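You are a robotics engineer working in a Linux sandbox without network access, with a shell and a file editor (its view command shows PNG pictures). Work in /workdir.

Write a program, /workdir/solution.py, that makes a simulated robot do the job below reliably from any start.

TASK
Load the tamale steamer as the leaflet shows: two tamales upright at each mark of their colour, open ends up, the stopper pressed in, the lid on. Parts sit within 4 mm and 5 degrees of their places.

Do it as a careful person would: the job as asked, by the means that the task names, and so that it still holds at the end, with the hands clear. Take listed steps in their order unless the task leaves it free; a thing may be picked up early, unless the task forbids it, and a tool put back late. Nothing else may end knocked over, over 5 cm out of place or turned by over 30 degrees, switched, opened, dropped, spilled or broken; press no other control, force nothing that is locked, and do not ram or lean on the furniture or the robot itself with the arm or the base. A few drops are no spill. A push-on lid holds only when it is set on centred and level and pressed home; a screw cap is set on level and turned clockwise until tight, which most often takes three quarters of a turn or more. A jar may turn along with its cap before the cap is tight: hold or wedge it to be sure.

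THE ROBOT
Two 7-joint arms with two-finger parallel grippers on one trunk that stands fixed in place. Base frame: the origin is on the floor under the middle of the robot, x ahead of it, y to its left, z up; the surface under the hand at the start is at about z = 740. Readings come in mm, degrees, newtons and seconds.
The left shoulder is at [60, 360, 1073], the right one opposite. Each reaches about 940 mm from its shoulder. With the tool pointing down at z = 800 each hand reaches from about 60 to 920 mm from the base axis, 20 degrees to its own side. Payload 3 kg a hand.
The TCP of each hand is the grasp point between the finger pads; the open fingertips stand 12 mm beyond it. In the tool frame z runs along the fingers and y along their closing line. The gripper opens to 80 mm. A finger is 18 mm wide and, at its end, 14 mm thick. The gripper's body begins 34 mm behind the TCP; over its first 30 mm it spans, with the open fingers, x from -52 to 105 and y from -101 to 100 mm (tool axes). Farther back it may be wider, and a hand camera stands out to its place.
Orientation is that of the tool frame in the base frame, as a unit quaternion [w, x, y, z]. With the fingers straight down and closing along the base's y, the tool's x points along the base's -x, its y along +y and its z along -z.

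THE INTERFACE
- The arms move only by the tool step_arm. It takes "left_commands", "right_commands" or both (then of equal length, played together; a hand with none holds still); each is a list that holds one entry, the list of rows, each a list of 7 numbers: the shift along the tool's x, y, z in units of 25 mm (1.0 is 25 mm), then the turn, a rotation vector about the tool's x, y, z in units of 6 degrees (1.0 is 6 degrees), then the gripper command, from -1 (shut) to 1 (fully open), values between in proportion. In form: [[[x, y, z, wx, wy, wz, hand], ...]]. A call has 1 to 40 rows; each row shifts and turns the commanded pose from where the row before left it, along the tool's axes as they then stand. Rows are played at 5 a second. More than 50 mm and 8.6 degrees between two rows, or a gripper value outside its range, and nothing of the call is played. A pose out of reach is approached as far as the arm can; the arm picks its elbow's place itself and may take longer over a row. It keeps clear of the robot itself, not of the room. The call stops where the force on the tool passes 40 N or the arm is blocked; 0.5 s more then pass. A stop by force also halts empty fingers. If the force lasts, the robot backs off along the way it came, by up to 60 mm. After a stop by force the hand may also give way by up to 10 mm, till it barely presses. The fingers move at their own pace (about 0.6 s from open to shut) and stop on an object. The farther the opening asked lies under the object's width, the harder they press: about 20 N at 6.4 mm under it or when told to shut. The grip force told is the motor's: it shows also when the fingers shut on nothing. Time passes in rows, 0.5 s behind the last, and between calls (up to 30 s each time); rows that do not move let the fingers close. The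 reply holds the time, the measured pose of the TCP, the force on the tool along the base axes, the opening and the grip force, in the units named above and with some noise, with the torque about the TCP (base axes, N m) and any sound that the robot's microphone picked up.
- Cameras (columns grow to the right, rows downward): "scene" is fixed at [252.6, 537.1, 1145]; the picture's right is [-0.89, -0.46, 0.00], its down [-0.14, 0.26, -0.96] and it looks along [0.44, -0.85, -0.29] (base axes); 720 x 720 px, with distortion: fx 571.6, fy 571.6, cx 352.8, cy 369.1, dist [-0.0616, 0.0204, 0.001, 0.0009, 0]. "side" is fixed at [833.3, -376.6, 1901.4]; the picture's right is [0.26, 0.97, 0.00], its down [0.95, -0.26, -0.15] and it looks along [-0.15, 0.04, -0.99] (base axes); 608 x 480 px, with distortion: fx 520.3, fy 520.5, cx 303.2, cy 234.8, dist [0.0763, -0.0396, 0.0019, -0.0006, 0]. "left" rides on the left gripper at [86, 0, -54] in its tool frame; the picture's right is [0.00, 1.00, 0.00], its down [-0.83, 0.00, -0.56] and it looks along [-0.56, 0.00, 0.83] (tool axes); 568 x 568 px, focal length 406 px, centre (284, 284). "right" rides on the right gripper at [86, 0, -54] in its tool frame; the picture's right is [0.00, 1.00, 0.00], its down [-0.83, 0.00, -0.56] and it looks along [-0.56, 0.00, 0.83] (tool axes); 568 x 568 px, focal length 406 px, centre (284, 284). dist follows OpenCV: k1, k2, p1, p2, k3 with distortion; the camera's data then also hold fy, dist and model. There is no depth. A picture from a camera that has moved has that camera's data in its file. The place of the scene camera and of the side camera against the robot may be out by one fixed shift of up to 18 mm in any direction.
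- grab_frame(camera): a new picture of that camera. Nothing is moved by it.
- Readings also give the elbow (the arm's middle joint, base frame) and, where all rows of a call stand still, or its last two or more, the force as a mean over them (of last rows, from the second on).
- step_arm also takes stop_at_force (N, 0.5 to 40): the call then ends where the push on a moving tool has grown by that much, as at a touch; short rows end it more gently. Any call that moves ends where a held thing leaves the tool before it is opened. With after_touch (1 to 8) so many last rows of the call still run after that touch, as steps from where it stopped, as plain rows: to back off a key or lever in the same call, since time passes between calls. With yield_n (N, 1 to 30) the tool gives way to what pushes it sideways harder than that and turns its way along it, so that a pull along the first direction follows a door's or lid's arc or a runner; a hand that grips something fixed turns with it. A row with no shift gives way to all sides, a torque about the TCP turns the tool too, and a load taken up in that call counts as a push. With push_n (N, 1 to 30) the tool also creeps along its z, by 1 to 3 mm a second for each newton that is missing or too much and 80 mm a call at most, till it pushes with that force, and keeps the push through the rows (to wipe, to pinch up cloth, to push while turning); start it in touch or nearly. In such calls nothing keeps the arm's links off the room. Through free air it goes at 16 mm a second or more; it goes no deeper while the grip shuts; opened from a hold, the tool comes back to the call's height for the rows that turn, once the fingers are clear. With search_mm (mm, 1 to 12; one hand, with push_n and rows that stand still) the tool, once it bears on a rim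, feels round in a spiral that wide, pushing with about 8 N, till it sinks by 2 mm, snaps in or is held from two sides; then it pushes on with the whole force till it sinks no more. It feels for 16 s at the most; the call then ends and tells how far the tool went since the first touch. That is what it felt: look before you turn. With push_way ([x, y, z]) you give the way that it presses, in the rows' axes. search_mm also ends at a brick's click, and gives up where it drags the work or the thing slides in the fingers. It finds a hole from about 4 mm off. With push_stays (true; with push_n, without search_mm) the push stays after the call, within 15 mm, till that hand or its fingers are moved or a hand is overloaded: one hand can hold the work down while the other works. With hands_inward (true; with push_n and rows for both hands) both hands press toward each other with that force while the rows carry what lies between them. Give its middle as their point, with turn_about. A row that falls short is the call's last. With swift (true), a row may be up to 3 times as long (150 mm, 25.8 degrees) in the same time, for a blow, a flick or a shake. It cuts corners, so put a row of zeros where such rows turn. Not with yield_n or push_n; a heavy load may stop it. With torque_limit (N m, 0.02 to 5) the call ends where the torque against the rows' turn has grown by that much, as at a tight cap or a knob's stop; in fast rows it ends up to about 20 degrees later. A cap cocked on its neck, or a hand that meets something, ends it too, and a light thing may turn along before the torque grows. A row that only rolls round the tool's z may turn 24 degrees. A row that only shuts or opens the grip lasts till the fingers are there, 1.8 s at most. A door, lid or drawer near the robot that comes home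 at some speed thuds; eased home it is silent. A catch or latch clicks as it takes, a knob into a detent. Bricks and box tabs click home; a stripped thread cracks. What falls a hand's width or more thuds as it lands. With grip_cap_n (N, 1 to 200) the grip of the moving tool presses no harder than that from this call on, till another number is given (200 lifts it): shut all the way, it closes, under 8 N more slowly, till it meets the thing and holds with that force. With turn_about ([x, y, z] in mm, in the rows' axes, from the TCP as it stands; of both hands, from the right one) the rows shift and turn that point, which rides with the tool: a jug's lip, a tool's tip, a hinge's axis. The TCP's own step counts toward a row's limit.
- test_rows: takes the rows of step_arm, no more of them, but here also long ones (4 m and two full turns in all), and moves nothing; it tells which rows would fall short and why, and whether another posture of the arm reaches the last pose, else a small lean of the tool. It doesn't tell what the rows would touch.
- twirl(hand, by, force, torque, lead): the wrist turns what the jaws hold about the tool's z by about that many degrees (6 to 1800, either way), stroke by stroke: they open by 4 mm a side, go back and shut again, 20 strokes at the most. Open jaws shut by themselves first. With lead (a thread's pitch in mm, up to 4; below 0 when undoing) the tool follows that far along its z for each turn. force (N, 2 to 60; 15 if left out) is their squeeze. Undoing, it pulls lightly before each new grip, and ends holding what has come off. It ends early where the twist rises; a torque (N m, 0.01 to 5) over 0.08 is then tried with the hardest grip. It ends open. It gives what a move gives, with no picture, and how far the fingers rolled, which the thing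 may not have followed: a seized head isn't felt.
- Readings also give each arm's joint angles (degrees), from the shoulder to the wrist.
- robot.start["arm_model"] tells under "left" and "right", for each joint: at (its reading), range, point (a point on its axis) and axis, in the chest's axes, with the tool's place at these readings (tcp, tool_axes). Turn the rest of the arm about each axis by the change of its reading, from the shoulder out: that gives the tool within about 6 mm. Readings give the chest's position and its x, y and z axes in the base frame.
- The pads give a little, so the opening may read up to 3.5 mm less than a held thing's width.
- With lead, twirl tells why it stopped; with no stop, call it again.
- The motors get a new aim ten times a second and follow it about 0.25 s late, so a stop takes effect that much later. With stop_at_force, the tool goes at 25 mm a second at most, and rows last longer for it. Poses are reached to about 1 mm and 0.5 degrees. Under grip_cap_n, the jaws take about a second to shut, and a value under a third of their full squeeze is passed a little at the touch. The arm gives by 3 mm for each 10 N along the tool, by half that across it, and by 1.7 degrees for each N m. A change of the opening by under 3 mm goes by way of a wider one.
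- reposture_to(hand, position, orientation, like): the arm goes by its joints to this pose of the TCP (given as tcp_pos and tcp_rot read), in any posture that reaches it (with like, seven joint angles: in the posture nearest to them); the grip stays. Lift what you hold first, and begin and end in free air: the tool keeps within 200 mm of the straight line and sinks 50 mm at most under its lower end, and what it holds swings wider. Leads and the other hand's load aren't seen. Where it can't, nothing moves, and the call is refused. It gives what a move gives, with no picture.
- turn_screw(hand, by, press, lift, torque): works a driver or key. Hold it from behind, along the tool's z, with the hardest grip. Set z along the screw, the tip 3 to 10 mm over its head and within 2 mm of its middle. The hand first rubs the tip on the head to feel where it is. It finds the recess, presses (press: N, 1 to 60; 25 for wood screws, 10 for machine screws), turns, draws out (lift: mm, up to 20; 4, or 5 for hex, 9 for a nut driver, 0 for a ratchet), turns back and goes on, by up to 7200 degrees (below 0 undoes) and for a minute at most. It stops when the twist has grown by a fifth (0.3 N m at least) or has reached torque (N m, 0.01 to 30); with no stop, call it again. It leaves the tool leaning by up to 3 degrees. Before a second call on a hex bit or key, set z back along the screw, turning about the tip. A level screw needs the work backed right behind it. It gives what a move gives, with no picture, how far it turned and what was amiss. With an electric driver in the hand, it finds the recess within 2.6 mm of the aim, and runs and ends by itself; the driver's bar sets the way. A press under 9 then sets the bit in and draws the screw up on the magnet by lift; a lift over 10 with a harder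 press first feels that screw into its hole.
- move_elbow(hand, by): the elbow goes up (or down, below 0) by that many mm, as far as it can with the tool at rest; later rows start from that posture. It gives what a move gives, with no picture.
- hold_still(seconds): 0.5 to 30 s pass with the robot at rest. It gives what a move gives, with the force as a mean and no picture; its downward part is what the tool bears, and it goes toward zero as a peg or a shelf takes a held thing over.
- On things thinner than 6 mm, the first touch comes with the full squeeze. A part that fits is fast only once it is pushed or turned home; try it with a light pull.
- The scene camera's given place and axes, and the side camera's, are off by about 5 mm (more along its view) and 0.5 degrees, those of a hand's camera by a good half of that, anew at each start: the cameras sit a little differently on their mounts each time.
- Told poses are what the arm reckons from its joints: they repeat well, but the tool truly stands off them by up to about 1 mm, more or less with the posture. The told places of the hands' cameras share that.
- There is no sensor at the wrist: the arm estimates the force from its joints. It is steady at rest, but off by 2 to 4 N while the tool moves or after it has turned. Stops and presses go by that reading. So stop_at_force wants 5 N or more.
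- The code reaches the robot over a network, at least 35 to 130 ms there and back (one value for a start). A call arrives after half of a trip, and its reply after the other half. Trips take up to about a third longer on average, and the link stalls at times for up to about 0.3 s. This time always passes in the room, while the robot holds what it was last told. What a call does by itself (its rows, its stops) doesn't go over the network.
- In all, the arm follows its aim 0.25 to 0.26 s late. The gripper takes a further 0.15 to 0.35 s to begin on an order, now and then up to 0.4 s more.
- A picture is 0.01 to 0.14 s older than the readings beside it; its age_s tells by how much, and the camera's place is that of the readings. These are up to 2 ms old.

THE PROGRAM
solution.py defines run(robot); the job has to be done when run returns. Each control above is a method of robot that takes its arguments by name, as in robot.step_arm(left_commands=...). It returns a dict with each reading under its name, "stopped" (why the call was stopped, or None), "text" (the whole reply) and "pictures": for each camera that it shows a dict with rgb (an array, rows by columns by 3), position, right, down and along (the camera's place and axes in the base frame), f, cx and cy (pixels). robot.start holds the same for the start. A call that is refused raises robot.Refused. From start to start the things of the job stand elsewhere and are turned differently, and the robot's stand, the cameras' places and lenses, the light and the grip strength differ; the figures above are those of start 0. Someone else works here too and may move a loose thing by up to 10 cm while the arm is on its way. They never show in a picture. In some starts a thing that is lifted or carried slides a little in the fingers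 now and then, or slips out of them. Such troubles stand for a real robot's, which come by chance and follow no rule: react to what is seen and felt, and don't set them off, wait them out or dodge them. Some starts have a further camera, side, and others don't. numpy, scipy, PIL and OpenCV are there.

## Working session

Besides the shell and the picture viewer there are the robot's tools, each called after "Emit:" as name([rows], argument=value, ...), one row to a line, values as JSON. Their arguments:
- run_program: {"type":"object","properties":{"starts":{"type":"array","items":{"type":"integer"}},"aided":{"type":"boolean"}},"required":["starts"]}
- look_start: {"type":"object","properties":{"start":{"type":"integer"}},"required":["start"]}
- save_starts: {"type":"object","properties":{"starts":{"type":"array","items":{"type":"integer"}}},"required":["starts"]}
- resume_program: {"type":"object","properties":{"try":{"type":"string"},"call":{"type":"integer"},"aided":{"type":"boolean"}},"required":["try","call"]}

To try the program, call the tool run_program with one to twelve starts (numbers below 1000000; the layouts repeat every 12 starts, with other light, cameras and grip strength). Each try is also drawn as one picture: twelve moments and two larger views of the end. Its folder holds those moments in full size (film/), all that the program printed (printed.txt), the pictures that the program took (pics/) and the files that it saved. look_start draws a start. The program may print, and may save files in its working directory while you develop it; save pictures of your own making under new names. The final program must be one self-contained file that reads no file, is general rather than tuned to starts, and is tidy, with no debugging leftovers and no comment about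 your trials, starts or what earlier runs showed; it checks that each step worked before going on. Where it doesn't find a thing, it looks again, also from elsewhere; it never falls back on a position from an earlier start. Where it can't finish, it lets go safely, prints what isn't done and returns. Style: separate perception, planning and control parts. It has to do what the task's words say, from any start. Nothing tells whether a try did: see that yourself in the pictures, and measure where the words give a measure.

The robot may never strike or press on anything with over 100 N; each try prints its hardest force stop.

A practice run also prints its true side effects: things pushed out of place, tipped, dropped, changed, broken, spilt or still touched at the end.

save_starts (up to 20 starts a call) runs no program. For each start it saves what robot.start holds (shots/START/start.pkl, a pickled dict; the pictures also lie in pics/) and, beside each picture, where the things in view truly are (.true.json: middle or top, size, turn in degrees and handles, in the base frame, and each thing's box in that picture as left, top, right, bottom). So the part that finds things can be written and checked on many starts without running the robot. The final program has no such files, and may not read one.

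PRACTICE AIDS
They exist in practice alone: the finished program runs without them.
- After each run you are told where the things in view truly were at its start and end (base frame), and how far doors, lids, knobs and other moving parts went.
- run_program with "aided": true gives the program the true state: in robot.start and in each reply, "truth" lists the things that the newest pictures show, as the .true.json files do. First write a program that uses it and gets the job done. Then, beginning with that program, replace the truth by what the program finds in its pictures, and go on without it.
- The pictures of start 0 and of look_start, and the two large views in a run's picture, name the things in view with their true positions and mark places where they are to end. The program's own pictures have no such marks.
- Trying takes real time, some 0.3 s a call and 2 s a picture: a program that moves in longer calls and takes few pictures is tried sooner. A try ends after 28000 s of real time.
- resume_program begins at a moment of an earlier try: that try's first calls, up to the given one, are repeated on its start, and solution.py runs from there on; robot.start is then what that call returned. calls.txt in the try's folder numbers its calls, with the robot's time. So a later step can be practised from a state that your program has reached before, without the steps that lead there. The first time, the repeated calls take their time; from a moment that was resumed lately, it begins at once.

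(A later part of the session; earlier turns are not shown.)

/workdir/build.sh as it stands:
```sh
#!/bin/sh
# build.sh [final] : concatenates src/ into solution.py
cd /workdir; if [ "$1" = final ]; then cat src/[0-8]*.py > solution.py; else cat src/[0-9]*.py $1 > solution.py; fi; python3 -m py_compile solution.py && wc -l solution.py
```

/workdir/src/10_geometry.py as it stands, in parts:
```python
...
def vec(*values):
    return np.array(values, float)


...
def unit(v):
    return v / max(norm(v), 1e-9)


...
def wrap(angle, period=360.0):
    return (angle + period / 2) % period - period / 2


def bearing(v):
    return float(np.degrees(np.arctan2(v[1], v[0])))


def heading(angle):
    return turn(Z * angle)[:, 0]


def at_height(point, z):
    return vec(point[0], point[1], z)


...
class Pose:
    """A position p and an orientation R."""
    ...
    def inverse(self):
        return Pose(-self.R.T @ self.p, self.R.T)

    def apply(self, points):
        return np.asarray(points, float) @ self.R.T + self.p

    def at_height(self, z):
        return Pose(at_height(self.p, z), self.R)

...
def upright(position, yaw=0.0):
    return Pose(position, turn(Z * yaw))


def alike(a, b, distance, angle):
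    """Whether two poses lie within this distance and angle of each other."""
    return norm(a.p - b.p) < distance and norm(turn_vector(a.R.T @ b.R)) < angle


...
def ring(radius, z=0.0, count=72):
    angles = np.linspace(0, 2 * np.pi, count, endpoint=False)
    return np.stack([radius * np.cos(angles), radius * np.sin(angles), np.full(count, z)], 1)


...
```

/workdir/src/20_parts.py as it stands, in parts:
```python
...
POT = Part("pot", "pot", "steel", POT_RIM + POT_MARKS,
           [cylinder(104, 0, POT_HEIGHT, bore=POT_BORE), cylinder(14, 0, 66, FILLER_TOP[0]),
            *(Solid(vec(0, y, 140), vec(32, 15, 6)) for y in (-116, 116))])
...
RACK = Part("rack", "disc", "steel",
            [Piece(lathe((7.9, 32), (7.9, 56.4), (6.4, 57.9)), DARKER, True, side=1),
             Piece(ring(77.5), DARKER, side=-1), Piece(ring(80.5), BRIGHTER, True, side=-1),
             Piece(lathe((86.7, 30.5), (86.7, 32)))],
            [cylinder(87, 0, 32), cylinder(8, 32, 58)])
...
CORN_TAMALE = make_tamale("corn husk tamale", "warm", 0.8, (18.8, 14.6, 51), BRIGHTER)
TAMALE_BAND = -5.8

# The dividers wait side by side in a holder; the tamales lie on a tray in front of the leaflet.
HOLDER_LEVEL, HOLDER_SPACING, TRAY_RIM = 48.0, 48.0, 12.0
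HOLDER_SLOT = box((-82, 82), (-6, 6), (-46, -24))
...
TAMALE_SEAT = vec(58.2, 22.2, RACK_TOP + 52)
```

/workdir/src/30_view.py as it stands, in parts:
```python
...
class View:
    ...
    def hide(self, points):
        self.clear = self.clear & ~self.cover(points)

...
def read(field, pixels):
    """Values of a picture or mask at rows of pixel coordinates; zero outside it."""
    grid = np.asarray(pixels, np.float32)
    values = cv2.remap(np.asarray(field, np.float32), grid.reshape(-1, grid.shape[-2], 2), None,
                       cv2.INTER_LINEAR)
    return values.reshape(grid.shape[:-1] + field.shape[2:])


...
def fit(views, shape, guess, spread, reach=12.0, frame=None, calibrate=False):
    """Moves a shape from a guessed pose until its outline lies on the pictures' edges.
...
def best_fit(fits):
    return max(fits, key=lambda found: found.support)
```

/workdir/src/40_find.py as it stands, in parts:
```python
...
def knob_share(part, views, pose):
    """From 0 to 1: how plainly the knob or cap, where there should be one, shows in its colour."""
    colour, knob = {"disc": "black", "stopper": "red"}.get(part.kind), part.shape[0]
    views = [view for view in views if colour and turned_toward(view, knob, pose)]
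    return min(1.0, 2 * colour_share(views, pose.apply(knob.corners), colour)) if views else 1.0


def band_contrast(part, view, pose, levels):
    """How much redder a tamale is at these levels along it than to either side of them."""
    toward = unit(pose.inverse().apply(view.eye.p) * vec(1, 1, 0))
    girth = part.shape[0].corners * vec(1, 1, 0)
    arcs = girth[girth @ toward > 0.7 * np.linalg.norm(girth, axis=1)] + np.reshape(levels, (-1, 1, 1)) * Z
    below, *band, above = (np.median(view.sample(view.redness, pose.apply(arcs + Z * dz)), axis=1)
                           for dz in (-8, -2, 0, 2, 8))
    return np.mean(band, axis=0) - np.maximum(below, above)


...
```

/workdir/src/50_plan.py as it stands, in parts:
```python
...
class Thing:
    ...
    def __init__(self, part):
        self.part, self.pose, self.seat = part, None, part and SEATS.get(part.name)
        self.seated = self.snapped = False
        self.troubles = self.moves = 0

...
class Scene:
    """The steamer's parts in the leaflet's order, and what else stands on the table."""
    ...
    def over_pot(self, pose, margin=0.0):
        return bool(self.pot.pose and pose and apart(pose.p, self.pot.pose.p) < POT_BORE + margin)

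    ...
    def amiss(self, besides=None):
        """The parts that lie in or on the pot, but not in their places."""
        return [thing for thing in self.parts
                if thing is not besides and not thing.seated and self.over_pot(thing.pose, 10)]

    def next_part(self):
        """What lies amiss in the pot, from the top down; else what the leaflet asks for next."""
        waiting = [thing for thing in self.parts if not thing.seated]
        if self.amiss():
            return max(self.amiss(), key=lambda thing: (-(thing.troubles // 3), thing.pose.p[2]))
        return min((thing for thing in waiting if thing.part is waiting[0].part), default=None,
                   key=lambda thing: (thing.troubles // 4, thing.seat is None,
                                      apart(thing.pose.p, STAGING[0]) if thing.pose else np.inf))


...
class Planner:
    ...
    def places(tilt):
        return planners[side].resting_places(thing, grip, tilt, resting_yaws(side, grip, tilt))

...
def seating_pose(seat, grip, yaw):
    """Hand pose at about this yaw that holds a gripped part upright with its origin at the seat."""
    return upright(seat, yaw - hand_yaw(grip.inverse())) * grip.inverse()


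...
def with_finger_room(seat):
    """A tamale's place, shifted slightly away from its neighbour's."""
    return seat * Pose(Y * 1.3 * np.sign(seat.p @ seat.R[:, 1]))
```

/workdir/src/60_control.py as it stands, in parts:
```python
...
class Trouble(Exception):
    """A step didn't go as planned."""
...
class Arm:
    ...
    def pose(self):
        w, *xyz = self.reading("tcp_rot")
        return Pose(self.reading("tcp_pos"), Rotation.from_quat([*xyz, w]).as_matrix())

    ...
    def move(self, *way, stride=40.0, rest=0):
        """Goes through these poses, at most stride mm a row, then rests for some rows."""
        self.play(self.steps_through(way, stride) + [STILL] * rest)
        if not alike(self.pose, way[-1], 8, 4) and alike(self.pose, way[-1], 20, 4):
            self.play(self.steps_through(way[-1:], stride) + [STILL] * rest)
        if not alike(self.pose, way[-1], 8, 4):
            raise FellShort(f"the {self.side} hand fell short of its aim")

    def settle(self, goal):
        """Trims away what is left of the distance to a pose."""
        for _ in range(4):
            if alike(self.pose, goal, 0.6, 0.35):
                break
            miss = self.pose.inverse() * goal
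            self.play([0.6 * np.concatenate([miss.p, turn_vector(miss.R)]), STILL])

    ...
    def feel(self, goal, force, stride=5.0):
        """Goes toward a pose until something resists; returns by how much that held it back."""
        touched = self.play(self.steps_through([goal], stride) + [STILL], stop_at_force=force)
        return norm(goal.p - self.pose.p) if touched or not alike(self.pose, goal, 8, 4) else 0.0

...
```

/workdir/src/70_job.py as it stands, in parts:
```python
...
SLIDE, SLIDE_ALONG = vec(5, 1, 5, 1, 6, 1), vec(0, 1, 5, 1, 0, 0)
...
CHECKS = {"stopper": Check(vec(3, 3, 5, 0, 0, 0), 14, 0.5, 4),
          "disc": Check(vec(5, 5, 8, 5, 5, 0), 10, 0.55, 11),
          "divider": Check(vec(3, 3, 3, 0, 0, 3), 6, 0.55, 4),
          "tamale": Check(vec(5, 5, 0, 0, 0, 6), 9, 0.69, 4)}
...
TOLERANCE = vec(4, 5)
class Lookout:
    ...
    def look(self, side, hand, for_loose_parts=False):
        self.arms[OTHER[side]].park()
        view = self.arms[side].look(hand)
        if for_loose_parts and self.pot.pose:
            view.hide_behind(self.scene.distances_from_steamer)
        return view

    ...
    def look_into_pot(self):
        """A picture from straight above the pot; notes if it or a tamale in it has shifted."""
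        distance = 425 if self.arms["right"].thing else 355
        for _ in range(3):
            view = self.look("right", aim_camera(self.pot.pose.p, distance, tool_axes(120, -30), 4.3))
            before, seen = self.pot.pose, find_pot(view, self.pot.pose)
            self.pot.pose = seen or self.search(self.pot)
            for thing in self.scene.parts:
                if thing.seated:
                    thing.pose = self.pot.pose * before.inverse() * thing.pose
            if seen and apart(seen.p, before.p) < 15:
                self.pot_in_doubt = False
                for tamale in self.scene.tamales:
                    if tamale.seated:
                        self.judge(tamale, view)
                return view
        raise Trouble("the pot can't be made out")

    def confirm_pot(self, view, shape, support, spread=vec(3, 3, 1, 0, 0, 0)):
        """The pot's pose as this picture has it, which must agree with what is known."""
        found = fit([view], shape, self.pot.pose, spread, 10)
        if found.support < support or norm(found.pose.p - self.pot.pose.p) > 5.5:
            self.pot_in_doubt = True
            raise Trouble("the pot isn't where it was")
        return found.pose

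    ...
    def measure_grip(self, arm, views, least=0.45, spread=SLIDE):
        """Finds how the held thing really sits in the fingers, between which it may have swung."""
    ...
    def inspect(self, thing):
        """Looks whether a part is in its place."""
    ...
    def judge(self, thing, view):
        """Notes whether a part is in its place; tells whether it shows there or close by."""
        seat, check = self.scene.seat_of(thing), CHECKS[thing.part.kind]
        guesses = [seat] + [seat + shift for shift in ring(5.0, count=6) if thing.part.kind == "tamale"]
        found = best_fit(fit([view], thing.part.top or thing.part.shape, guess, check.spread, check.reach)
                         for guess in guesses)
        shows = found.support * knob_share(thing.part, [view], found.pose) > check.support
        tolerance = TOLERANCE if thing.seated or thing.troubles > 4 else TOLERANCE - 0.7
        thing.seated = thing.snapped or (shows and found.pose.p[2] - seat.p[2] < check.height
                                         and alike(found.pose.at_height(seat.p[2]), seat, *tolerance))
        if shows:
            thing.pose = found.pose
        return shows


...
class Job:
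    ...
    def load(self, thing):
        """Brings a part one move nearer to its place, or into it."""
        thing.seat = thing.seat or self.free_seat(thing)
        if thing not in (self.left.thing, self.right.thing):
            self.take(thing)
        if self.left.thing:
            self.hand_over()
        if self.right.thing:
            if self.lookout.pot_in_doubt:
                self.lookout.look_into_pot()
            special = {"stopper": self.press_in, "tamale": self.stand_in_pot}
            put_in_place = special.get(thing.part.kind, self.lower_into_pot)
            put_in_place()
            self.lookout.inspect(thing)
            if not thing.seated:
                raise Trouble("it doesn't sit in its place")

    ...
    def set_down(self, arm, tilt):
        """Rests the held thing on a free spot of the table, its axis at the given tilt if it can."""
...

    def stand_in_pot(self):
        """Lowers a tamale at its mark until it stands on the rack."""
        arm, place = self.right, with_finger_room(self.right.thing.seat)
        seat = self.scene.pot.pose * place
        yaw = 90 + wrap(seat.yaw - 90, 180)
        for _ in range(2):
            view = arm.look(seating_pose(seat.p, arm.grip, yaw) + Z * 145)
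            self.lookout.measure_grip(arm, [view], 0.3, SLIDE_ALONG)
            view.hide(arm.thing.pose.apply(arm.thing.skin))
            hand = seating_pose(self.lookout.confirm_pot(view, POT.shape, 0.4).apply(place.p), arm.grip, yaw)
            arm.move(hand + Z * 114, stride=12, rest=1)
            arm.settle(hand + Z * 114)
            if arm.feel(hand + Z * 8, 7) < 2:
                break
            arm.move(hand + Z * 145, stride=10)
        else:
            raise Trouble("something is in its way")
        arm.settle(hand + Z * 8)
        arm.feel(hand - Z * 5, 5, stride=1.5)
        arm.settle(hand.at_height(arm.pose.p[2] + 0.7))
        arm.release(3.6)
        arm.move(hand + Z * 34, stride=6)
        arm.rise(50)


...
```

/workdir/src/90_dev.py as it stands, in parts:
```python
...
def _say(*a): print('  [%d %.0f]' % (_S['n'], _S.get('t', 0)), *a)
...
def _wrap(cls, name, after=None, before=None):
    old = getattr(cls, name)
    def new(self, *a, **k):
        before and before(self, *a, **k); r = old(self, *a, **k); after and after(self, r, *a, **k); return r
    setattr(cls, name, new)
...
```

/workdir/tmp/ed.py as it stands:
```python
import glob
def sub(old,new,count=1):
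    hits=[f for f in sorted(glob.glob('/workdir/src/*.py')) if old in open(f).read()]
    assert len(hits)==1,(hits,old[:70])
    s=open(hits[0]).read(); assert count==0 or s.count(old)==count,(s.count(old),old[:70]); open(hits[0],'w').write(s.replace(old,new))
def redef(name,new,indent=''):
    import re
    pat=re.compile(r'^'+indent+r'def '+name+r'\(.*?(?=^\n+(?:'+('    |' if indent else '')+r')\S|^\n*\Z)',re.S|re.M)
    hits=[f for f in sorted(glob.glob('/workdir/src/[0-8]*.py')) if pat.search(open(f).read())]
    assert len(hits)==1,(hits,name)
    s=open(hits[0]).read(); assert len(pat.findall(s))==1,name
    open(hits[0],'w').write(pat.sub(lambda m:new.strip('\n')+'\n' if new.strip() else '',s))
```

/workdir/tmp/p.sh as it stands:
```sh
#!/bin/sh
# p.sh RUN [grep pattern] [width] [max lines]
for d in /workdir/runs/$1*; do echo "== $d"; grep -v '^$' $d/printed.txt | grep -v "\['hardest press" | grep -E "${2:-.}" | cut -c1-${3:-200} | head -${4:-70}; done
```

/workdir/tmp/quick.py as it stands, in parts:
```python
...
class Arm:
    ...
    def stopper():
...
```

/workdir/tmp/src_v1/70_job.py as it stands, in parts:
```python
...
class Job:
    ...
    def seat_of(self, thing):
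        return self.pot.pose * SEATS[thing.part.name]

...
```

Emit:
run_program(starts=[6022,5315,5113,306,307,300], aided=true)

```text
start 6022: the program ran to its end; ended at 79 s after 43 calls; force stops 0; side effects: none; picture: runs/047_start6022/film.png
truly, at the start (base frame, mm): steaming rack middle [434.0, -112.0, 769.0], turned -22.0 degrees; wide divider middle [789.0, 161.0, 788.0], turned 25.0 degrees; narrow divider middle [769.0, 205.0, 788.0], turned 25.0 degrees; banana leaf tamale middle [610.0, -431.0, 760.0], turned -87.0 degrees; banana leaf tamale middle [741.0, -502.0, 760.0], turned -91.0 degrees; corn husk tamale middle [611.0, -501.0, 760.0], turned -88.0 degrees; corn husk tamale middle [613.0, -641.0, 760.0], turned -90.0 degrees; banana leaf tamale middle [612.0, -569.0, 760.0], turned -87.0 degrees; banana leaf tamale middle [743.0, -640.0, 760.0], turned -91.0 degrees; corn husk tamale middle [740.0, -430.0, 760.0], turned -88.0 degrees; corn husk tamale middle [742.0, -570.0, 760.0], turned -90.0 degrees; steamer lid middle [861.0, -11.0, 766.0], turned -86.0 degrees; filler stopper middle [586.0, -175.0, 754.0], turned 82.0 degrees; tamale tray middle [676.0, -536.0, 746.0], turned -89.0 degrees; steamer pot middle [747.0, -240.0, 820.0], turned -90.0 degrees; cone strainer middle [160.0, -645.0, 765.0], turned -180.0 degrees
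truly, at the end (base frame, mm): steaming rack middle [765.0, -239.0, 773.0], turned -12.0 degrees; wide divider middle [789.0, 161.0, 788.0], turned 25.0 degrees; narrow divider middle [769.0, 205.0, 788.0], turned 25.0 degrees; banana leaf tamale middle [610.0, -431.0, 760.0], turned -87.0 degrees; banana leaf tamale middle [741.0, -502.0, 760.0], turned -91.0 degrees; corn husk tamale middle [611.0, -501.0, 760.0], turned -88.0 degrees; corn husk tamale middle [613.0, -641.0, 760.0], turned -90.0 degrees; banana leaf tamale middle [612.0, -569.0, 760.0], turned -87.0 degrees; banana leaf tamale middle [743.0, -640.0, 760.0], turned -91.0 degrees; corn husk tamale middle [740.0, -430.0, 760.0], turned -88.0 degrees; corn husk tamale middle [742.0, -570.0, 760.0], turned -90.0 degrees; steamer lid middle [861.0, -11.0, 766.0], turned -86.0 degrees; filler stopper middle [586.0, -175.0, 754.0], turned 82.0 degrees; crank nut middle [545.0, 380.0, 748.0], turned -90.0 degrees; mill crank middle [547.0, 493.0, 777.0], turned -87.0 degrees; corn hopper middle [650.0, 370.0, 767.0], turned -90.0 degrees

start 5315: the program ran to its end; ended at 81 s after 43 calls; force stops 0; side effects: none; picture: runs/047_start5315/film.png
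truly, at the start (base frame, mm): steaming rack middle [655.0, -5.0, 769.0], turned -90.0 degrees; wide divider middle [742.0, 133.0, 788.0], turned 8.0 degrees; narrow divider middle [735.0, 180.0, 788.0], turned 8.0 degrees; banana leaf tamale middle [622.0, -456.0, 760.0], turned -94.0 degrees; banana leaf tamale middle [744.0, -541.0, 760.0], turned -98.0 degrees; corn husk tamale middle [615.0, -525.0, 760.0], turned -95.0 degrees; corn husk tamale middle [601.0, -664.0, 760.0], turned -97.0 degrees; banana leaf tamale middle [609.0, -593.0, 760.0], turned -94.0 degrees; banana leaf tamale middle [731.0, -678.0, 760.0], turned -98.0 degrees; corn husk tamale middle [752.0, -469.0, 760.0], turned -95.0 degrees; corn husk tamale middle [738.0, -609.0, 760.0], turned -97.0 degrees; steamer lid middle [875.0, -20.0, 766.0], turned -90.0 degrees; filler stopper middle [457.0, -172.0, 754.0], turned 35.0 degrees; divider holder middle [738.0, 157.0, 751.0], turned 8.0 degrees; steamer pot middle [747.0, -240.0, 820.0], turned -90.0 degrees
truly, at the end (base frame, mm): steaming rack middle [764.0, -240.0, 773.0], turned -80.0 degrees; wide divider middle [742.0, 133.0, 788.0], turned 8.0 degrees; narrow divider middle [735.0, 180.0, 788.0], turned 8.0 degrees; banana leaf tamale middle [622.0, -456.0, 760.0], turned -94.0 degrees; banana leaf tamale middle [744.0, -541.0, 760.0], turned -98.0 degrees; corn husk tamale middle [615.0, -525.0, 760.0], turned -95.0 degrees; corn husk tamale middle [601.0, -664.0, 760.0], turned -97.0 degrees; banana leaf tamale middle [609.0, -593.0, 760.0], turned -94.0 degrees; banana leaf tamale middle [731.0, -678.0, 760.0], turned -98.0 degrees; corn husk tamale middle [752.0, -469.0, 760.0], turned -95.0 degrees; corn husk tamale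 middle [738.0, -609.0, 760.0], turned -97.0 degrees; steamer lid middle [875.0, -20.0, 766.0], turned -90.0 degrees; filler stopper middle [457.0, -172.0, 754.0], turned 35.0 degrees; crank nut middle [545.0, 380.0, 748.0], turned -90.0 degrees; mill crank middle [547.0, 493.0, 777.0], turned -87.0 degrees; corn hopper middle [650.0, 370.0, 767.0], turned -90.0 degrees

start 5113: the program ran to its end; ended at 105 s after 58 calls; force stops 0; side effects: none; picture: runs/047_start5113/film.png
truly, at the start (base frame, mm): steaming rack middle [504.0, -83.0, 769.0], turned 167.0 degrees; wide divider middle [804.0, 154.0, 788.0], turned 12.0 degrees; narrow divider middle [794.0, 201.0, 788.0], turned 12.0 degrees; banana leaf tamale middle [616.0, -446.0, 760.0], turned -104.0 degrees; banana leaf tamale middle [721.0, -552.0, 760.0], turned -108.0 degrees; corn husk tamale middle [597.0, -513.0, 760.0], turned -105.0 degrees; corn husk tamale middle [559.0, -648.0, 760.0], turned -107.0 degrees; banana leaf tamale middle [578.0, -579.0, 760.0], turned -104.0 degrees; banana leaf tamale middle [684.0, -684.0, 760.0], turned -108.0 degrees; corn husk tamale middle [741.0, -483.0, 760.0], turned -105.0 degrees; corn husk tamale middle [703.0, -617.0, 760.0], turned -107.0 degrees; steamer lid middle [872.0, -7.0, 766.0], turned -93.0 degrees; filler stopper middle [476.0, -312.0, 754.0], turned 87.0 degrees; tamale tray middle [649.0, -565.0, 746.0], turned -106.0 degrees; steamer pot middle [747.0, -240.0, 820.0], turned -90.0 degrees
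truly, at the end (base frame, mm): steaming rack middle [765.0, -241.0, 773.0], turned -180.0 degrees; wide divider middle [804.0, 154.0, 788.0], turned 12.0 degrees; narrow divider middle [794.0, 201.0, 788.0], turned 12.0 degrees; banana leaf tamale middle [616.0, -446.0, 760.0], turned -104.0 degrees; banana leaf tamale middle [721.0, -552.0, 760.0], turned -108.0 degrees; corn husk tamale middle [597.0, -513.0, 760.0], turned -105.0 degrees; corn husk tamale middle [559.0, -648.0, 760.0], turned -107.0 degrees; banana leaf tamale middle [578.0, -579.0, 760.0], turned -104.0 degrees; banana leaf tamale middle [684.0, -684.0, 760.0], turned -108.0 degrees; corn husk tamale middle [741.0, -483.0, 760.0], turned -105.0 degrees; corn husk tamale middle [703.0, -617.0, 760.0], turned -107.0 degrees; steamer lid middle [872.0, -7.0, 766.0], turned -93.0 degrees; filler stopper middle [476.0, -312.0, 754.0], turned 87.0 degrees; crank nut middle [545.0, 380.0, 748.0], turned -90.0 degrees; mill crank middle [547.0, 493.0, 777.0], turned -87.0 degrees; corn hopper middle [650.0, 370.0, 767.0], turned -90.0 degrees

start 306: the program ran to its end; ended at 81 s after 44 calls; force stops 0; side effects: none; picture: runs/047_start306/film.png
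truly, at the start (base frame, mm): steaming rack middle [441.0, -23.0, 769.0], turned 9.0 degrees; wide divider middle [777.0, 141.0, 788.0], turned -5.0 degrees; narrow divider middle [781.0, 189.0, 788.0], turned -5.0 degrees; banana leaf tamale middle [621.0, -455.0, 760.0], turned -115.0 degrees; banana leaf tamale middle [704.0, -578.0, 760.0], turned -119.0 degrees; corn husk tamale middle [590.0, -517.0, 760.0], turned -116.0 degrees; corn husk tamale middle [526.0, -642.0, 760.0], turned -118.0 degrees; banana leaf tamale middle [559.0, -578.0, 760.0], turned -115.0 degrees; banana leaf tamale middle [642.0, -701.0, 760.0], turned -119.0 degrees; corn husk tamale middle [737.0, -514.0, 760.0], turned -116.0 degrees; corn husk tamale middle [674.0, -639.0, 760.0], turned -118.0 degrees; steamer lid middle [833.0, 1.0, 766.0], turned -88.0 degrees; filler stopper middle [549.0, -209.0, 754.0], turned 165.0 degrees; cone strainer middle [160.0, -645.0, 765.0], turned -180.0 degrees
truly, at the end (base frame, mm): steaming rack middle [765.0, -241.0, 773.0], turned 18.0 degrees; wide divider middle [777.0, 141.0, 788.0], turned -5.0 degrees; narrow divider middle [781.0, 189.0, 788.0], turned -5.0 degrees; banana leaf tamale middle [621.0, -455.0, 760.0], turned -115.0 degrees; banana leaf tamale middle [704.0, -578.0, 760.0], turned -119.0 degrees; corn husk tamale middle [590.0, -517.0, 760.0], turned -116.0 degrees; corn husk tamale middle [526.0, -642.0, 760.0], turned -118.0 degrees; banana leaf tamale middle [559.0, -578.0, 760.0], turned -115.0 degrees; banana leaf tamale middle [642.0, -701.0, 760.0], turned -119.0 degrees; corn husk tamale middle [737.0, -514.0, 760.0], turned -116.0 degrees; corn husk tamale middle [674.0, -639.0, 760.0], turned -118.0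 degrees; steamer lid middle [833.0, 1.0, 766.0], turned -88.0 degrees; filler stopper middle [549.0, -209.0, 754.0], turned 165.0 degrees; crank nut middle [545.0, 380.0, 748.0], turned -90.0 degrees; mill crank middle [547.0, 493.0, 777.0], turned -87.0 degrees; corn hopper middle [650.0, 370.0, 767.0], turned -90.0 degrees

start 307: the program ran to its end; ended at 80 s after 43 calls; force stops 0; side effects: none; picture: runs/047_start307/film.png
truly, at the start (base frame, mm): steaming rack middle [655.0, -5.0, 769.0], turned -90.0 degrees; wide divider middle [660.0, 131.0, 788.0], turned 12.0 degrees; narrow divider middle [650.0, 177.0, 788.0], turned 12.0 degrees; banana leaf tamale middle [574.0, -448.0, 760.0], turned -82.0 degrees; banana leaf tamale middle [710.0, -508.0, 760.0], turned -86.0 degrees; corn husk tamale middle [581.0, -518.0, 760.0], turned -83.0 degrees; corn husk tamale middle [594.0, -657.0, 760.0], turned -85.0 degrees; banana leaf tamale middle [587.0, -585.0, 760.0], turned -82.0 degrees; banana leaf tamale middle [724.0, -645.0, 760.0], turned -86.0 degrees; corn husk tamale middle [703.0, -436.0, 760.0], turned -83.0 degrees; corn husk tamale middle [717.0, -576.0, 760.0], turned -85.0 degrees; steamer lid middle [878.0, 7.0, 766.0], turned -88.0 degrees; filler stopper middle [525.0, -74.0, 754.0], turned -61.0 degrees; divider holder middle [655.0, 154.0, 751.0], turned 12.0 degrees; steamer pot middle [747.0, -240.0, 820.0], turned -90.0 degrees; tamale tray middle [648.0, -547.0, 746.0], turned -84.0 degrees
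truly, at the end (base frame, mm): steaming rack middle [766.0, -241.0, 773.0], turned -80.0 degrees; wide divider middle [660.0, 131.0, 788.0], turned 12.0 degrees; narrow divider middle [650.0, 177.0, 788.0], turned 12.0 degrees; banana leaf tamale middle [574.0, -448.0, 760.0], turned -82.0 degrees; banana leaf tamale middle [710.0, -508.0, 760.0], turned -86.0 degrees; corn husk tamale middle [581.0, -518.0, 760.0], turned -83.0 degrees; corn husk tamale middle [594.0, -657.0, 760.0], turned -85.0 degrees; banana leaf tamale middle [587.0, -585.0, 760.0], turned -82.0 degrees; banana leaf tamale middle [724.0, -645.0, 760.0], turned -86.0 degrees; corn husk tamale middle [703.0, -436.0, 760.0], turned -83.0 degrees; corn husk tamale middle [717.0, -576.0, 760.0], turned -85.0 degrees; steamer lid middle [878.0, 7.0, 766.0], turned -88.0 degrees; filler stopper middle [525.0, -74.0, 754.0], turned -61.0 degrees; corn hopper middle [650.0, 370.0, 767.0], turned -90.0 degrees; tamale tray middle [648.0, -547.0, 746.0], turned -84.0 degrees

start 300: the program ran to its end; ended at 79 s after 42 calls; force stops 0; side effects: none; picture: runs/047_start300/film.png
truly, at the start (base frame, mm): steaming rack middle [652.0, -23.0, 769.0], turned -86.0 degrees; wide divider middle [744.0, 98.0, 788.0], turned 2.0 degrees; narrow divider middle [742.0, 146.0, 788.0], turned 2.0 degrees; banana leaf tamale middle [611.0, -501.0, 760.0], turned -107.0 degrees; banana leaf tamale middle [711.0, -613.0, 760.0], turned -111.0 degrees; corn husk tamale middle [589.0, -568.0, 760.0], turned -108.0 degrees; corn husk tamale middle [543.0, -700.0, 760.0], turned -110.0 degrees; banana leaf tamale middle [566.0, -632.0, 760.0], turned -107.0 degrees; banana leaf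 tamale middle [666.0, -743.0, 760.0], turned -111.0 degrees; corn husk tamale middle [734.0, -545.0, 760.0], turned -108.0 degrees; corn husk tamale middle [688.0, -677.0, 760.0], turned -110.0 degrees; steamer lid middle [897.0, -59.0, 766.0], turned -92.0 degrees; filler stopper middle [481.0, -144.0, 754.0], turned 4.0 degrees; divider holder middle [743.0, 122.0, 751.0], turned 2.0 degrees; cone strainer middle [160.0, -695.0, 765.0], turned -180.0 degrees; steamer pot middle [747.0, -290.0, 820.0], turned -90.0 degrees
truly, at the end (base frame, mm): steaming rack middle [764.0, -289.0, 773.0], turned -76.0 degrees; wide divider middle [744.0, 98.0, 788.0], turned 2.0 degrees; narrow divider middle [742.0, 146.0, 788.0], turned 2.0 degrees; banana leaf tamale middle [611.0, -501.0, 760.0], turned -107.0 degrees; banana leaf tamale middle [711.0, -613.0, 760.0], turned -111.0 degrees; corn husk tamale middle [589.0, -568.0, 760.0], turned -108.0 degrees; corn husk tamale middle [543.0, -700.0, 760.0], turned -110.0 degrees; banana leaf tamale middle [566.0, -632.0, 760.0], turned -107.0 degrees; banana leaf tamale middle [666.0, -743.0, 760.0], turned -111.0 degrees; corn husk tamale middle [734.0, -545.0, 760.0], turned -108.0 degrees; corn husk tamale middle [688.0, -677.0, 760.0], turned -110.0 degrees; steamer lid middle [897.0, -59.0, 766.0], turned -92.0 degrees; filler stopper middle [481.0, -144.0, 754.0], turned 4.0 degrees; crank nut middle [545.0, 330.0, 748.0], turned -90.0 degrees; corn hopper middle [650.0, 320.0, 767.0], turned -90.0 degrees
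```

```bash
cd /workdir && tmp/p.sh 047 . 260
```

```text
== /workdir/runs/047_start300
  [13 28] pot [ 765.6 -290.6  741.9] -0.0 [-1.1 -1.3 -2.1  0.2 -0.1 -0.2] dict_values([[135, 315], [45, 225]]) ['holder', 'wide divider', 'narrow divider']
  [13 28] STEP rack 1 
  [28 52] GRIP rack [ 766.7 -290.7  952.5] yaw 11 tilt 0.1 err [ 0.7 -0.7  1.5] (-76.0 0) [ 0.   0.1 57.6]
  [31 60] pre-release [ 765.5 -290.3  869.8] tilt 0.2 believed [ 765.5 -290.1  812.2] true [([764.0, -290.0, 839.0], 0)] F [1.4, -0.3, -2.0] pot [ 765.6 -290.6  741.9]
  [37 70] judge rack True [ 0.8 -0.2  7.3] [-0.6 -1.3  0. ] sup 0.90 pot [ 765. -290.  742.] -0.1  1.4 ERR [ 1.2 -1.   9.2] (-76.0 0)
  [39 71] KNOB [-1.1  0.5] seat [ 765.3 -290.2  745.7] [([764.0, -289.0, 773.0], 0)]
Not in place: stopper, wide divider, narrow divider, banana leaf tamale, banana leaf tamale, banana leaf tamale, banana leaf tamale, corn husk tamale, corn husk tamale, corn husk tamale, corn husk tamale, lid.
== /workdir/runs/047_start306
  [14 29] pot [ 765.3 -240.1  741.2] 0.0 [-0.1 -0.7  0.   0.3 -0.1 -0. ] dict_values([[135, 315], [45, 225]]) ['holder', 'wide divider', 'narrow divider']
  [14 29] STEP rack 1 
  [30 55] GRIP rack [ 764.6 -240.4  952.3] yaw 9 tilt 0.1 err [ 0.6 -0.4  0.3] (18.0 0) [-0.5  0.1 56.7]
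  [33 63] pre-release [ 765.  -240.4  868.7] tilt 0.1 believed [ 765.2 -240.1  812. ] true [([765.0, -240.0, 840.0], 0)] F [-0.2, -0.4, -2.2] pot [ 765.3 -240.1  741.2]
  [39 72] judge rack True [ 0.7 -0.2  6.6] [ 1. -1.  0.] sup 0.97 pot [ 765.3 -239.6  741.4] -0.0  1.4 ERR [0.5 0.7 7.9] (18.0 0)
  [41 74] KNOB [-0.3 -1.2] seat [ 765.  -239.5  745.1] [([765.0, -241.0, 773.0], 0)]
Not in place: stopper, wide divider, narrow divider, banana leaf tamale, banana leaf tamale, banana leaf tamale, banana leaf tamale, corn husk tamale, corn husk tamale, corn husk tamale, corn husk tamale, lid.
== /workdir/runs/047_start307
  [13 29] pot [ 764.1 -239.7  740.8] -0.1 [ 0.3  0.1 -3.5  0.4  0.1  0.2] dict_values([[135, 315], [45, 225]]) ['holder', 'wide divider', 'narrow divider']
  [13 29] STEP rack 1 
  [28 53] GRIP rack [ 763.7 -240.2  950.7] yaw 11 tilt 0.5 err [-0.3  0.8  0.7] (-80.0 0) [-0.7  0.2 56.6]
  [33 63] pre-release [ 764.1 -240.3  867.9] tilt 0.5 believed [ 764.3 -240.2  811.3] true [([765.0, -241.0, 839.0], 1)] F [0.9, -0.2, -0.7] pot [ 764.1 -239.7  740.8]
  [39 72] judge rack True [-0.5 -0.1  7.7] [0.5 1.4 0. ] sup 0.98 pot [ 763.8 -239.6  740.7] -0.1  1.4 ERR [-2.   1.   8.4] (-80.0 0)
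  [41 74] KNOB [ 1. -1.] seat [ 764.1 -239.5  744.6] [([766.0, -241.0, 773.0], 0)]
Not in place: stopper, wide divider, narrow divider, banana leaf tamale, banana leaf tamale, banana leaf tamale, banana leaf tamale, corn husk tamale, corn husk tamale, corn husk tamale, corn husk tamale, lid.
== /workdir/runs/047_start5113
  [13 29] pot [ 765.2 -240.1  741.1] -0.1 [ 3.9  1.4 -4.8  0.   0.2 -0.1] dict_values([[135, 315], [45, 225]]) ['holder', 'wide divider', 'narrow divider']
  [13 29] STEP rack 1 
  [26 50] !! step_arm right [574.4, -123.9, 988.3] [1.7, -0.5, -2.3] [ 28.   8.  -4. 121.   1.  51. -23.] ['heard: thud', 'stopped in row 8 (right hand): the held thing left the tool; the commanded pose is now the measured one']
it slipped out of the right hand
  [33 62] locate rack [ 518.6 -104.   769.6] yaw 1 tilt 0.0 err [ 0.6 -0.   0.6] (167.0 0) score 1.00
  [43 78] grip rack [ 766.1 -239.7  951.8] yaw 10 tilt 0.2 err [0.1 0.3 0.8] (180.0 0) [-0.2 -0.  58.3] sup 0.85
  [43 78] GRIP rack [ 766.1 -239.7  951.8] yaw 10 tilt 0.2 err [0.1 0.3 0.8] (180.0 0) [-0.2 -0.  58.3]
  [48 88] pre-release [ 764.9 -240.6  867.6] tilt 0.3 believed [ 765.3 -240.5  809.3] true [([765.0, -241.0, 838.0], 0)] F [0.0, -0.5, -0.8] pot [ 765.2 -240.1  741.1]
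  [54 98] judge rack True [-0.2 -0.3  7.4] [ 0.8 -0.2  0. ] sup 0.93 pot [ 764.8 -239.5  741.1] -0.1  0.8 ERR [-0.5  0.9  8.5] (-180.0 0)
  [56 99] KNOB [-0.2 -1. ] seat [ 764.8 -239.5  745.1] [([765.0, -241.0, 773.0], 0)]
Not in place: stopper, wide divider, narrow divider, banana leaf tamale, banana leaf tamale, banana leaf tamale, banana leaf tamale, corn husk tamale, corn husk tamale, corn husk tamale, corn husk tamale, lid.
== /workdir/runs/047_start5315
  [13 30] pot [ 764.7 -239.4  740.9] 0.0 [-0.5  4.2  1.4 -0.1 -0.  -0. ] dict_values([[135, 315], [45, 225]]) ['holder', 'wide divider', 'narrow divider']
  [13 30] STEP rack 1 
  [28 54] GRIP rack [ 766.3 -239.2  951.9] yaw 12 tilt 0.3 err [0.3 0.8 0.9] (-80.0 0) [-0.7  0.3 56.4]
  [33 64] pre-release [ 764.4 -240.1  867.5] tilt 0.1 believed [ 764.6 -239.4  811.1] true [([765.0, -240.0, 840.0], 0)] F [1.0, -1.1, -0.8] pot [ 764.7 -239.4  740.9]
  [39 74] judge rack True [-0.1  0.4  6.6] [ 0.9 -0.6  0. ] sup 0.92 pot [ 764.3 -239.   740.7] 0.0  1.0 ERR [-0.   0.9  7.2] (-80.0 0)
  [41 75] KNOB [-0.7 -0.7] seat [ 764.2 -239.   744.7] [([764.0, -240.0, 773.0], 0)]
Not in place: stopper, wide divider, narrow divider, banana leaf tamale, banana leaf tamale, banana leaf tamale, banana leaf tamale, corn husk tamale, corn husk tamale, corn husk tamale, corn husk tamale, lid.
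== /workdir/runs/047_start6022
  [14 30] pot [ 765.  -240.1  740.7] 0.1 [-0.9  2.9  0.4  0.2 -0.2  0.1] dict_values([[135, 315], [45, 225]]) ['holder', 'wide divider', 'narrow divider']
  [14 30] STEP rack 1 
  [27 52] GRIP rack [ 765.4 -240.3  953.2] yaw 11 tilt 0.2 err [ 0.4 -0.3  0.2] (-12.0 0) [ 0.3 -0.2 56.4]
  [33 62] pre-release [ 764.3 -239.8  867.2] tilt 0.3 believed [ 764.3 -239.9  810.8] true [([764.0, -240.0, 840.0], 0)] F [-0.4, 0.9, -1.3] pot [ 765.  -240.1  740.7]
  [39 72] judge rack True [ 0.  -0.   6.9] [-0.4 -0.3 -0. ] sup 0.80 pot [ 764.8 -239.6  740.7] 0.1  0.5 ERR [-0.4 -0.4  7.6] (-12.0 0)
  [41 73] KNOB [-0.2  0.2] seat [ 764.8 -239.5  744.8] [([765.0, -239.0, 773.0], 0)]
Not in place: stopper, wide divider, narrow divider, banana leaf tamale, banana leaf tamale, banana leaf tamale, banana leaf tamale, corn husk tamale, corn husk tamale, corn husk tamale, corn husk tamale, lid.
```

```bash
cd /workdir/tmp && cat > e90.py <<'E'
from ed import *
sub('''        self.seated = self.snapped = False
''','''        self.seated = self.snapped = self.off_centre = False
''')
sub('''        """The parts that lie in or on the pot, but not in their places."""
        return [thing for thing in self.parts
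                if thing is not besides and not thing.seated and self.over_pot(thing.pose, 10)]
''','''        """The parts that lie in or on the pot and have to come out again."""
        return [thing for thing in self.parts if thing is not besides
                and not (thing.seated or thing.off_centre) and self.over_pot(thing.pose, 10)]
''')
sub('''        """What lies amiss in the pot, from the top down; else what the leaflet asks for next."""
        waiting = [thing for thing in self.parts if not thing.seated]
''','''        """What lies amiss in the pot, a tamale to nudge the rack with, or the leaflet's next part."""
        waiting = self.tamales if self.rack.off_centre else [t for t in self.parts if not t.seated]
''')
sub('''    return seat * Pose(Y * 1.3 * np.sign(seat.p @ seat.R[:, 1]))
''','''    return seat * Pose(Y * 1.3 * np.sign(seat.p @ seat.R[:, 1]))


def plan_nudge(rack, pot):
    """A tamale's place beside the rack's knob, in the pot's frame, and the stroke that centres it."""
    offset, run_up = at_height(pot.inverse().apply(rack.p), 0), 6
    place = upright(offset, bearing(offset) - 90) * Pose((0, TAMALE_AT_KNOB + run_up, TAMALE_SEAT[2]))
    return place, -pot.R @ (offset + unit(offset) * run_up)
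''')
sub('''TAMALE_BAND = -5.8
''','''TAMALE_BAND = -5.8
# From a tamale's axis to that of the rack's knob, when its broad side touches the knob.
TAMALE_AT_KNOB = 23.7
''')
sub('''                if thing.seated:
                    thing.pose = self.pot.pose''','''                if thing.seated or thing.off_centre:
                    thing.pose = self.pot.pose''')
sub('''        tolerance = TOLERANCE if thing.seated or thing.troubles > 4 else TOLERANCE - 0.7
        thing.seated = thing.snapped or (shows and found.pose.p[2] - seat.p[2] < check.height
                                         and alike(found.pose.at_height(seat.p[2]), seat, *tolerance))
''','''        down = shows and found.pose.p[2] - seat.p[2] < check.height
        on_floor = thing.part is RACK and down and found.pose.tilt < TOLERANCE[1]
        if on_floor:
            found = find_rack_knob(view, seat)
        tolerance = TOLERANCE if thing.seated or thing.troubles > 4 else TOLERANCE - 0.7
        thing.seated = thing.snapped or (down and alike(found.pose.at_height(seat.p[2]), seat, *tolerance))
        thing.off_centre = on_floor and not thing.seated
''')
sub('''def band_contrast(''','''def find_rack_knob(view, seat):
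    """Where the rack lies on the pot's floor, by its knob; its rim runs too near the floor's edge."""
    return best_fit(fit([view], RACK.shape[:1], seat + shift, vec(4, 4, 0, 0, 0, 0), 6)
                    for shift in (0, *ring(6.0, count=6)))


def band_contrast(''')
sub('''                self.lookout.look_into_pot()
            special =''','''                self.lookout.look_into_pot()
            if self.scene.rack.off_centre:
                self.centre_rack()
                return
            special =''')
s=open('../src/70_job.py').read()
a=s.index('    def stand_in_pot(self):'); b=s.index('        arm.feel(hand - Z * 5, 5, stride=1.5)')
s=s[:a]+'''    def lower_tamale(self, place):
        """Holds a tamale just over a place in the pot; returns the hand pose that stands it there."""
        arm, seat = self.right, self.scene.pot.pose * place
        yaw = 90 + wrap(seat.yaw - 90, 180)
        for _ in range(2):
            view = arm.look(seating_pose(seat.p, arm.grip, yaw) + Z * 145)
            self.lookout.measure_grip(arm, [view], 0.3, SLIDE_ALONG)
            view.hide(arm.thing.pose.apply(arm.thing.skin))
            hand = seating_pose(self.lookout.confirm_pot(view, POT.shape, 0.4).apply(place.p), arm.grip, yaw)
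            arm.move(hand + Z * 114, stride=12, rest=1)
            arm.settle(hand + Z * 114)
            if arm.feel(hand + Z * 8, 7) < 2:
                arm.settle(hand + Z * 8)
                return hand
            arm.move(hand + Z * 145, stride=10)
        raise Trouble("something is in its way")

    def centre_rack(self):
        """Nudges the rack to the middle with the held tamale; the fingers don't reach that deep."""
        arm, rack = self.right, self.scene.rack
        place, stroke = plan_nudge(rack.pose, self.scene.pot.pose)
        hand = self.lower_tamale(place) + Z * 8
        arm.feel(hand + stroke, 8, stride=1.5)
        arm.move(hand, hand + Z * 140, stride=10)
        self.set_down(arm, 0)
        self.lookout.inspect(rack)
        if not rack.seated:
            raise Trouble("the rack is still off centre")

    def stand_in_pot(self):
        """Lowers a tamale at its mark until it stands on the rack."""
        arm = self.right
        hand = self.lower_tamale(with_finger_room(arm.thing.seat))
'''+s[b:]
open('../src/70_job.py','w').write(s)
E
python3 e90.py && cat > x_nudge.py <<'E'

# nudge experiment: the first nudge pushes the rack off centre on purpose
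_pn = plan_nudge; _X = {'n': 0}
def plan_nudge(rack, pot):
    _X['n'] += 1
    if _X['n'] == 1:
        k = int(abs(_S['job'].right.robot.start['right_tcp_pos'][0]) * 10); rng = np.random.default_rng(k)
        way, by = heading(rng.uniform(0, 360)), rng.uniform(4.5, 9.5); _say('SHOVE', -way * by)
        place, stroke = _pn(pot + way * 0.01, pot); return place, stroke - way * by
    r = _pn(rack, pot); _say('NUDGE', r[1]); return r
def _jd(l, r, t, v):
    if t.part is RACK and t.seated and _X['n'] == 0: t.seated, t.off_centre = False, True
    if t.part is RACK:
        seat = l.scene.seat_of(t); c = CHECKS['disc']; a = fit([v], RACK.shape, seat, c.spread, c.reach)
        _say('RACK', t.seated, t.off_centre, 'whole sup %.2f h %.1f tilt %.1f share %.2f' % (a.support, a.pose.p[2] - seat.p[2], a.pose.tilt, knob_share(RACK, [v], a.pose)), [x['centre'] for x in _S['truth'] if 'rack' in x['name']])
_wrap(Lookout, 'judge', _jd)
_np = Scene.next_part
def _np2(s):
    s.stopper.seated = True; t = _np(s); s.stopper.seated = False
    return None if s.wide.seated else t
Scene.next_part = _np2
LIMIT = 900
E
cd .. && ./build.sh tmp/x_nudge.py
```

```text
2253 solution.py
```

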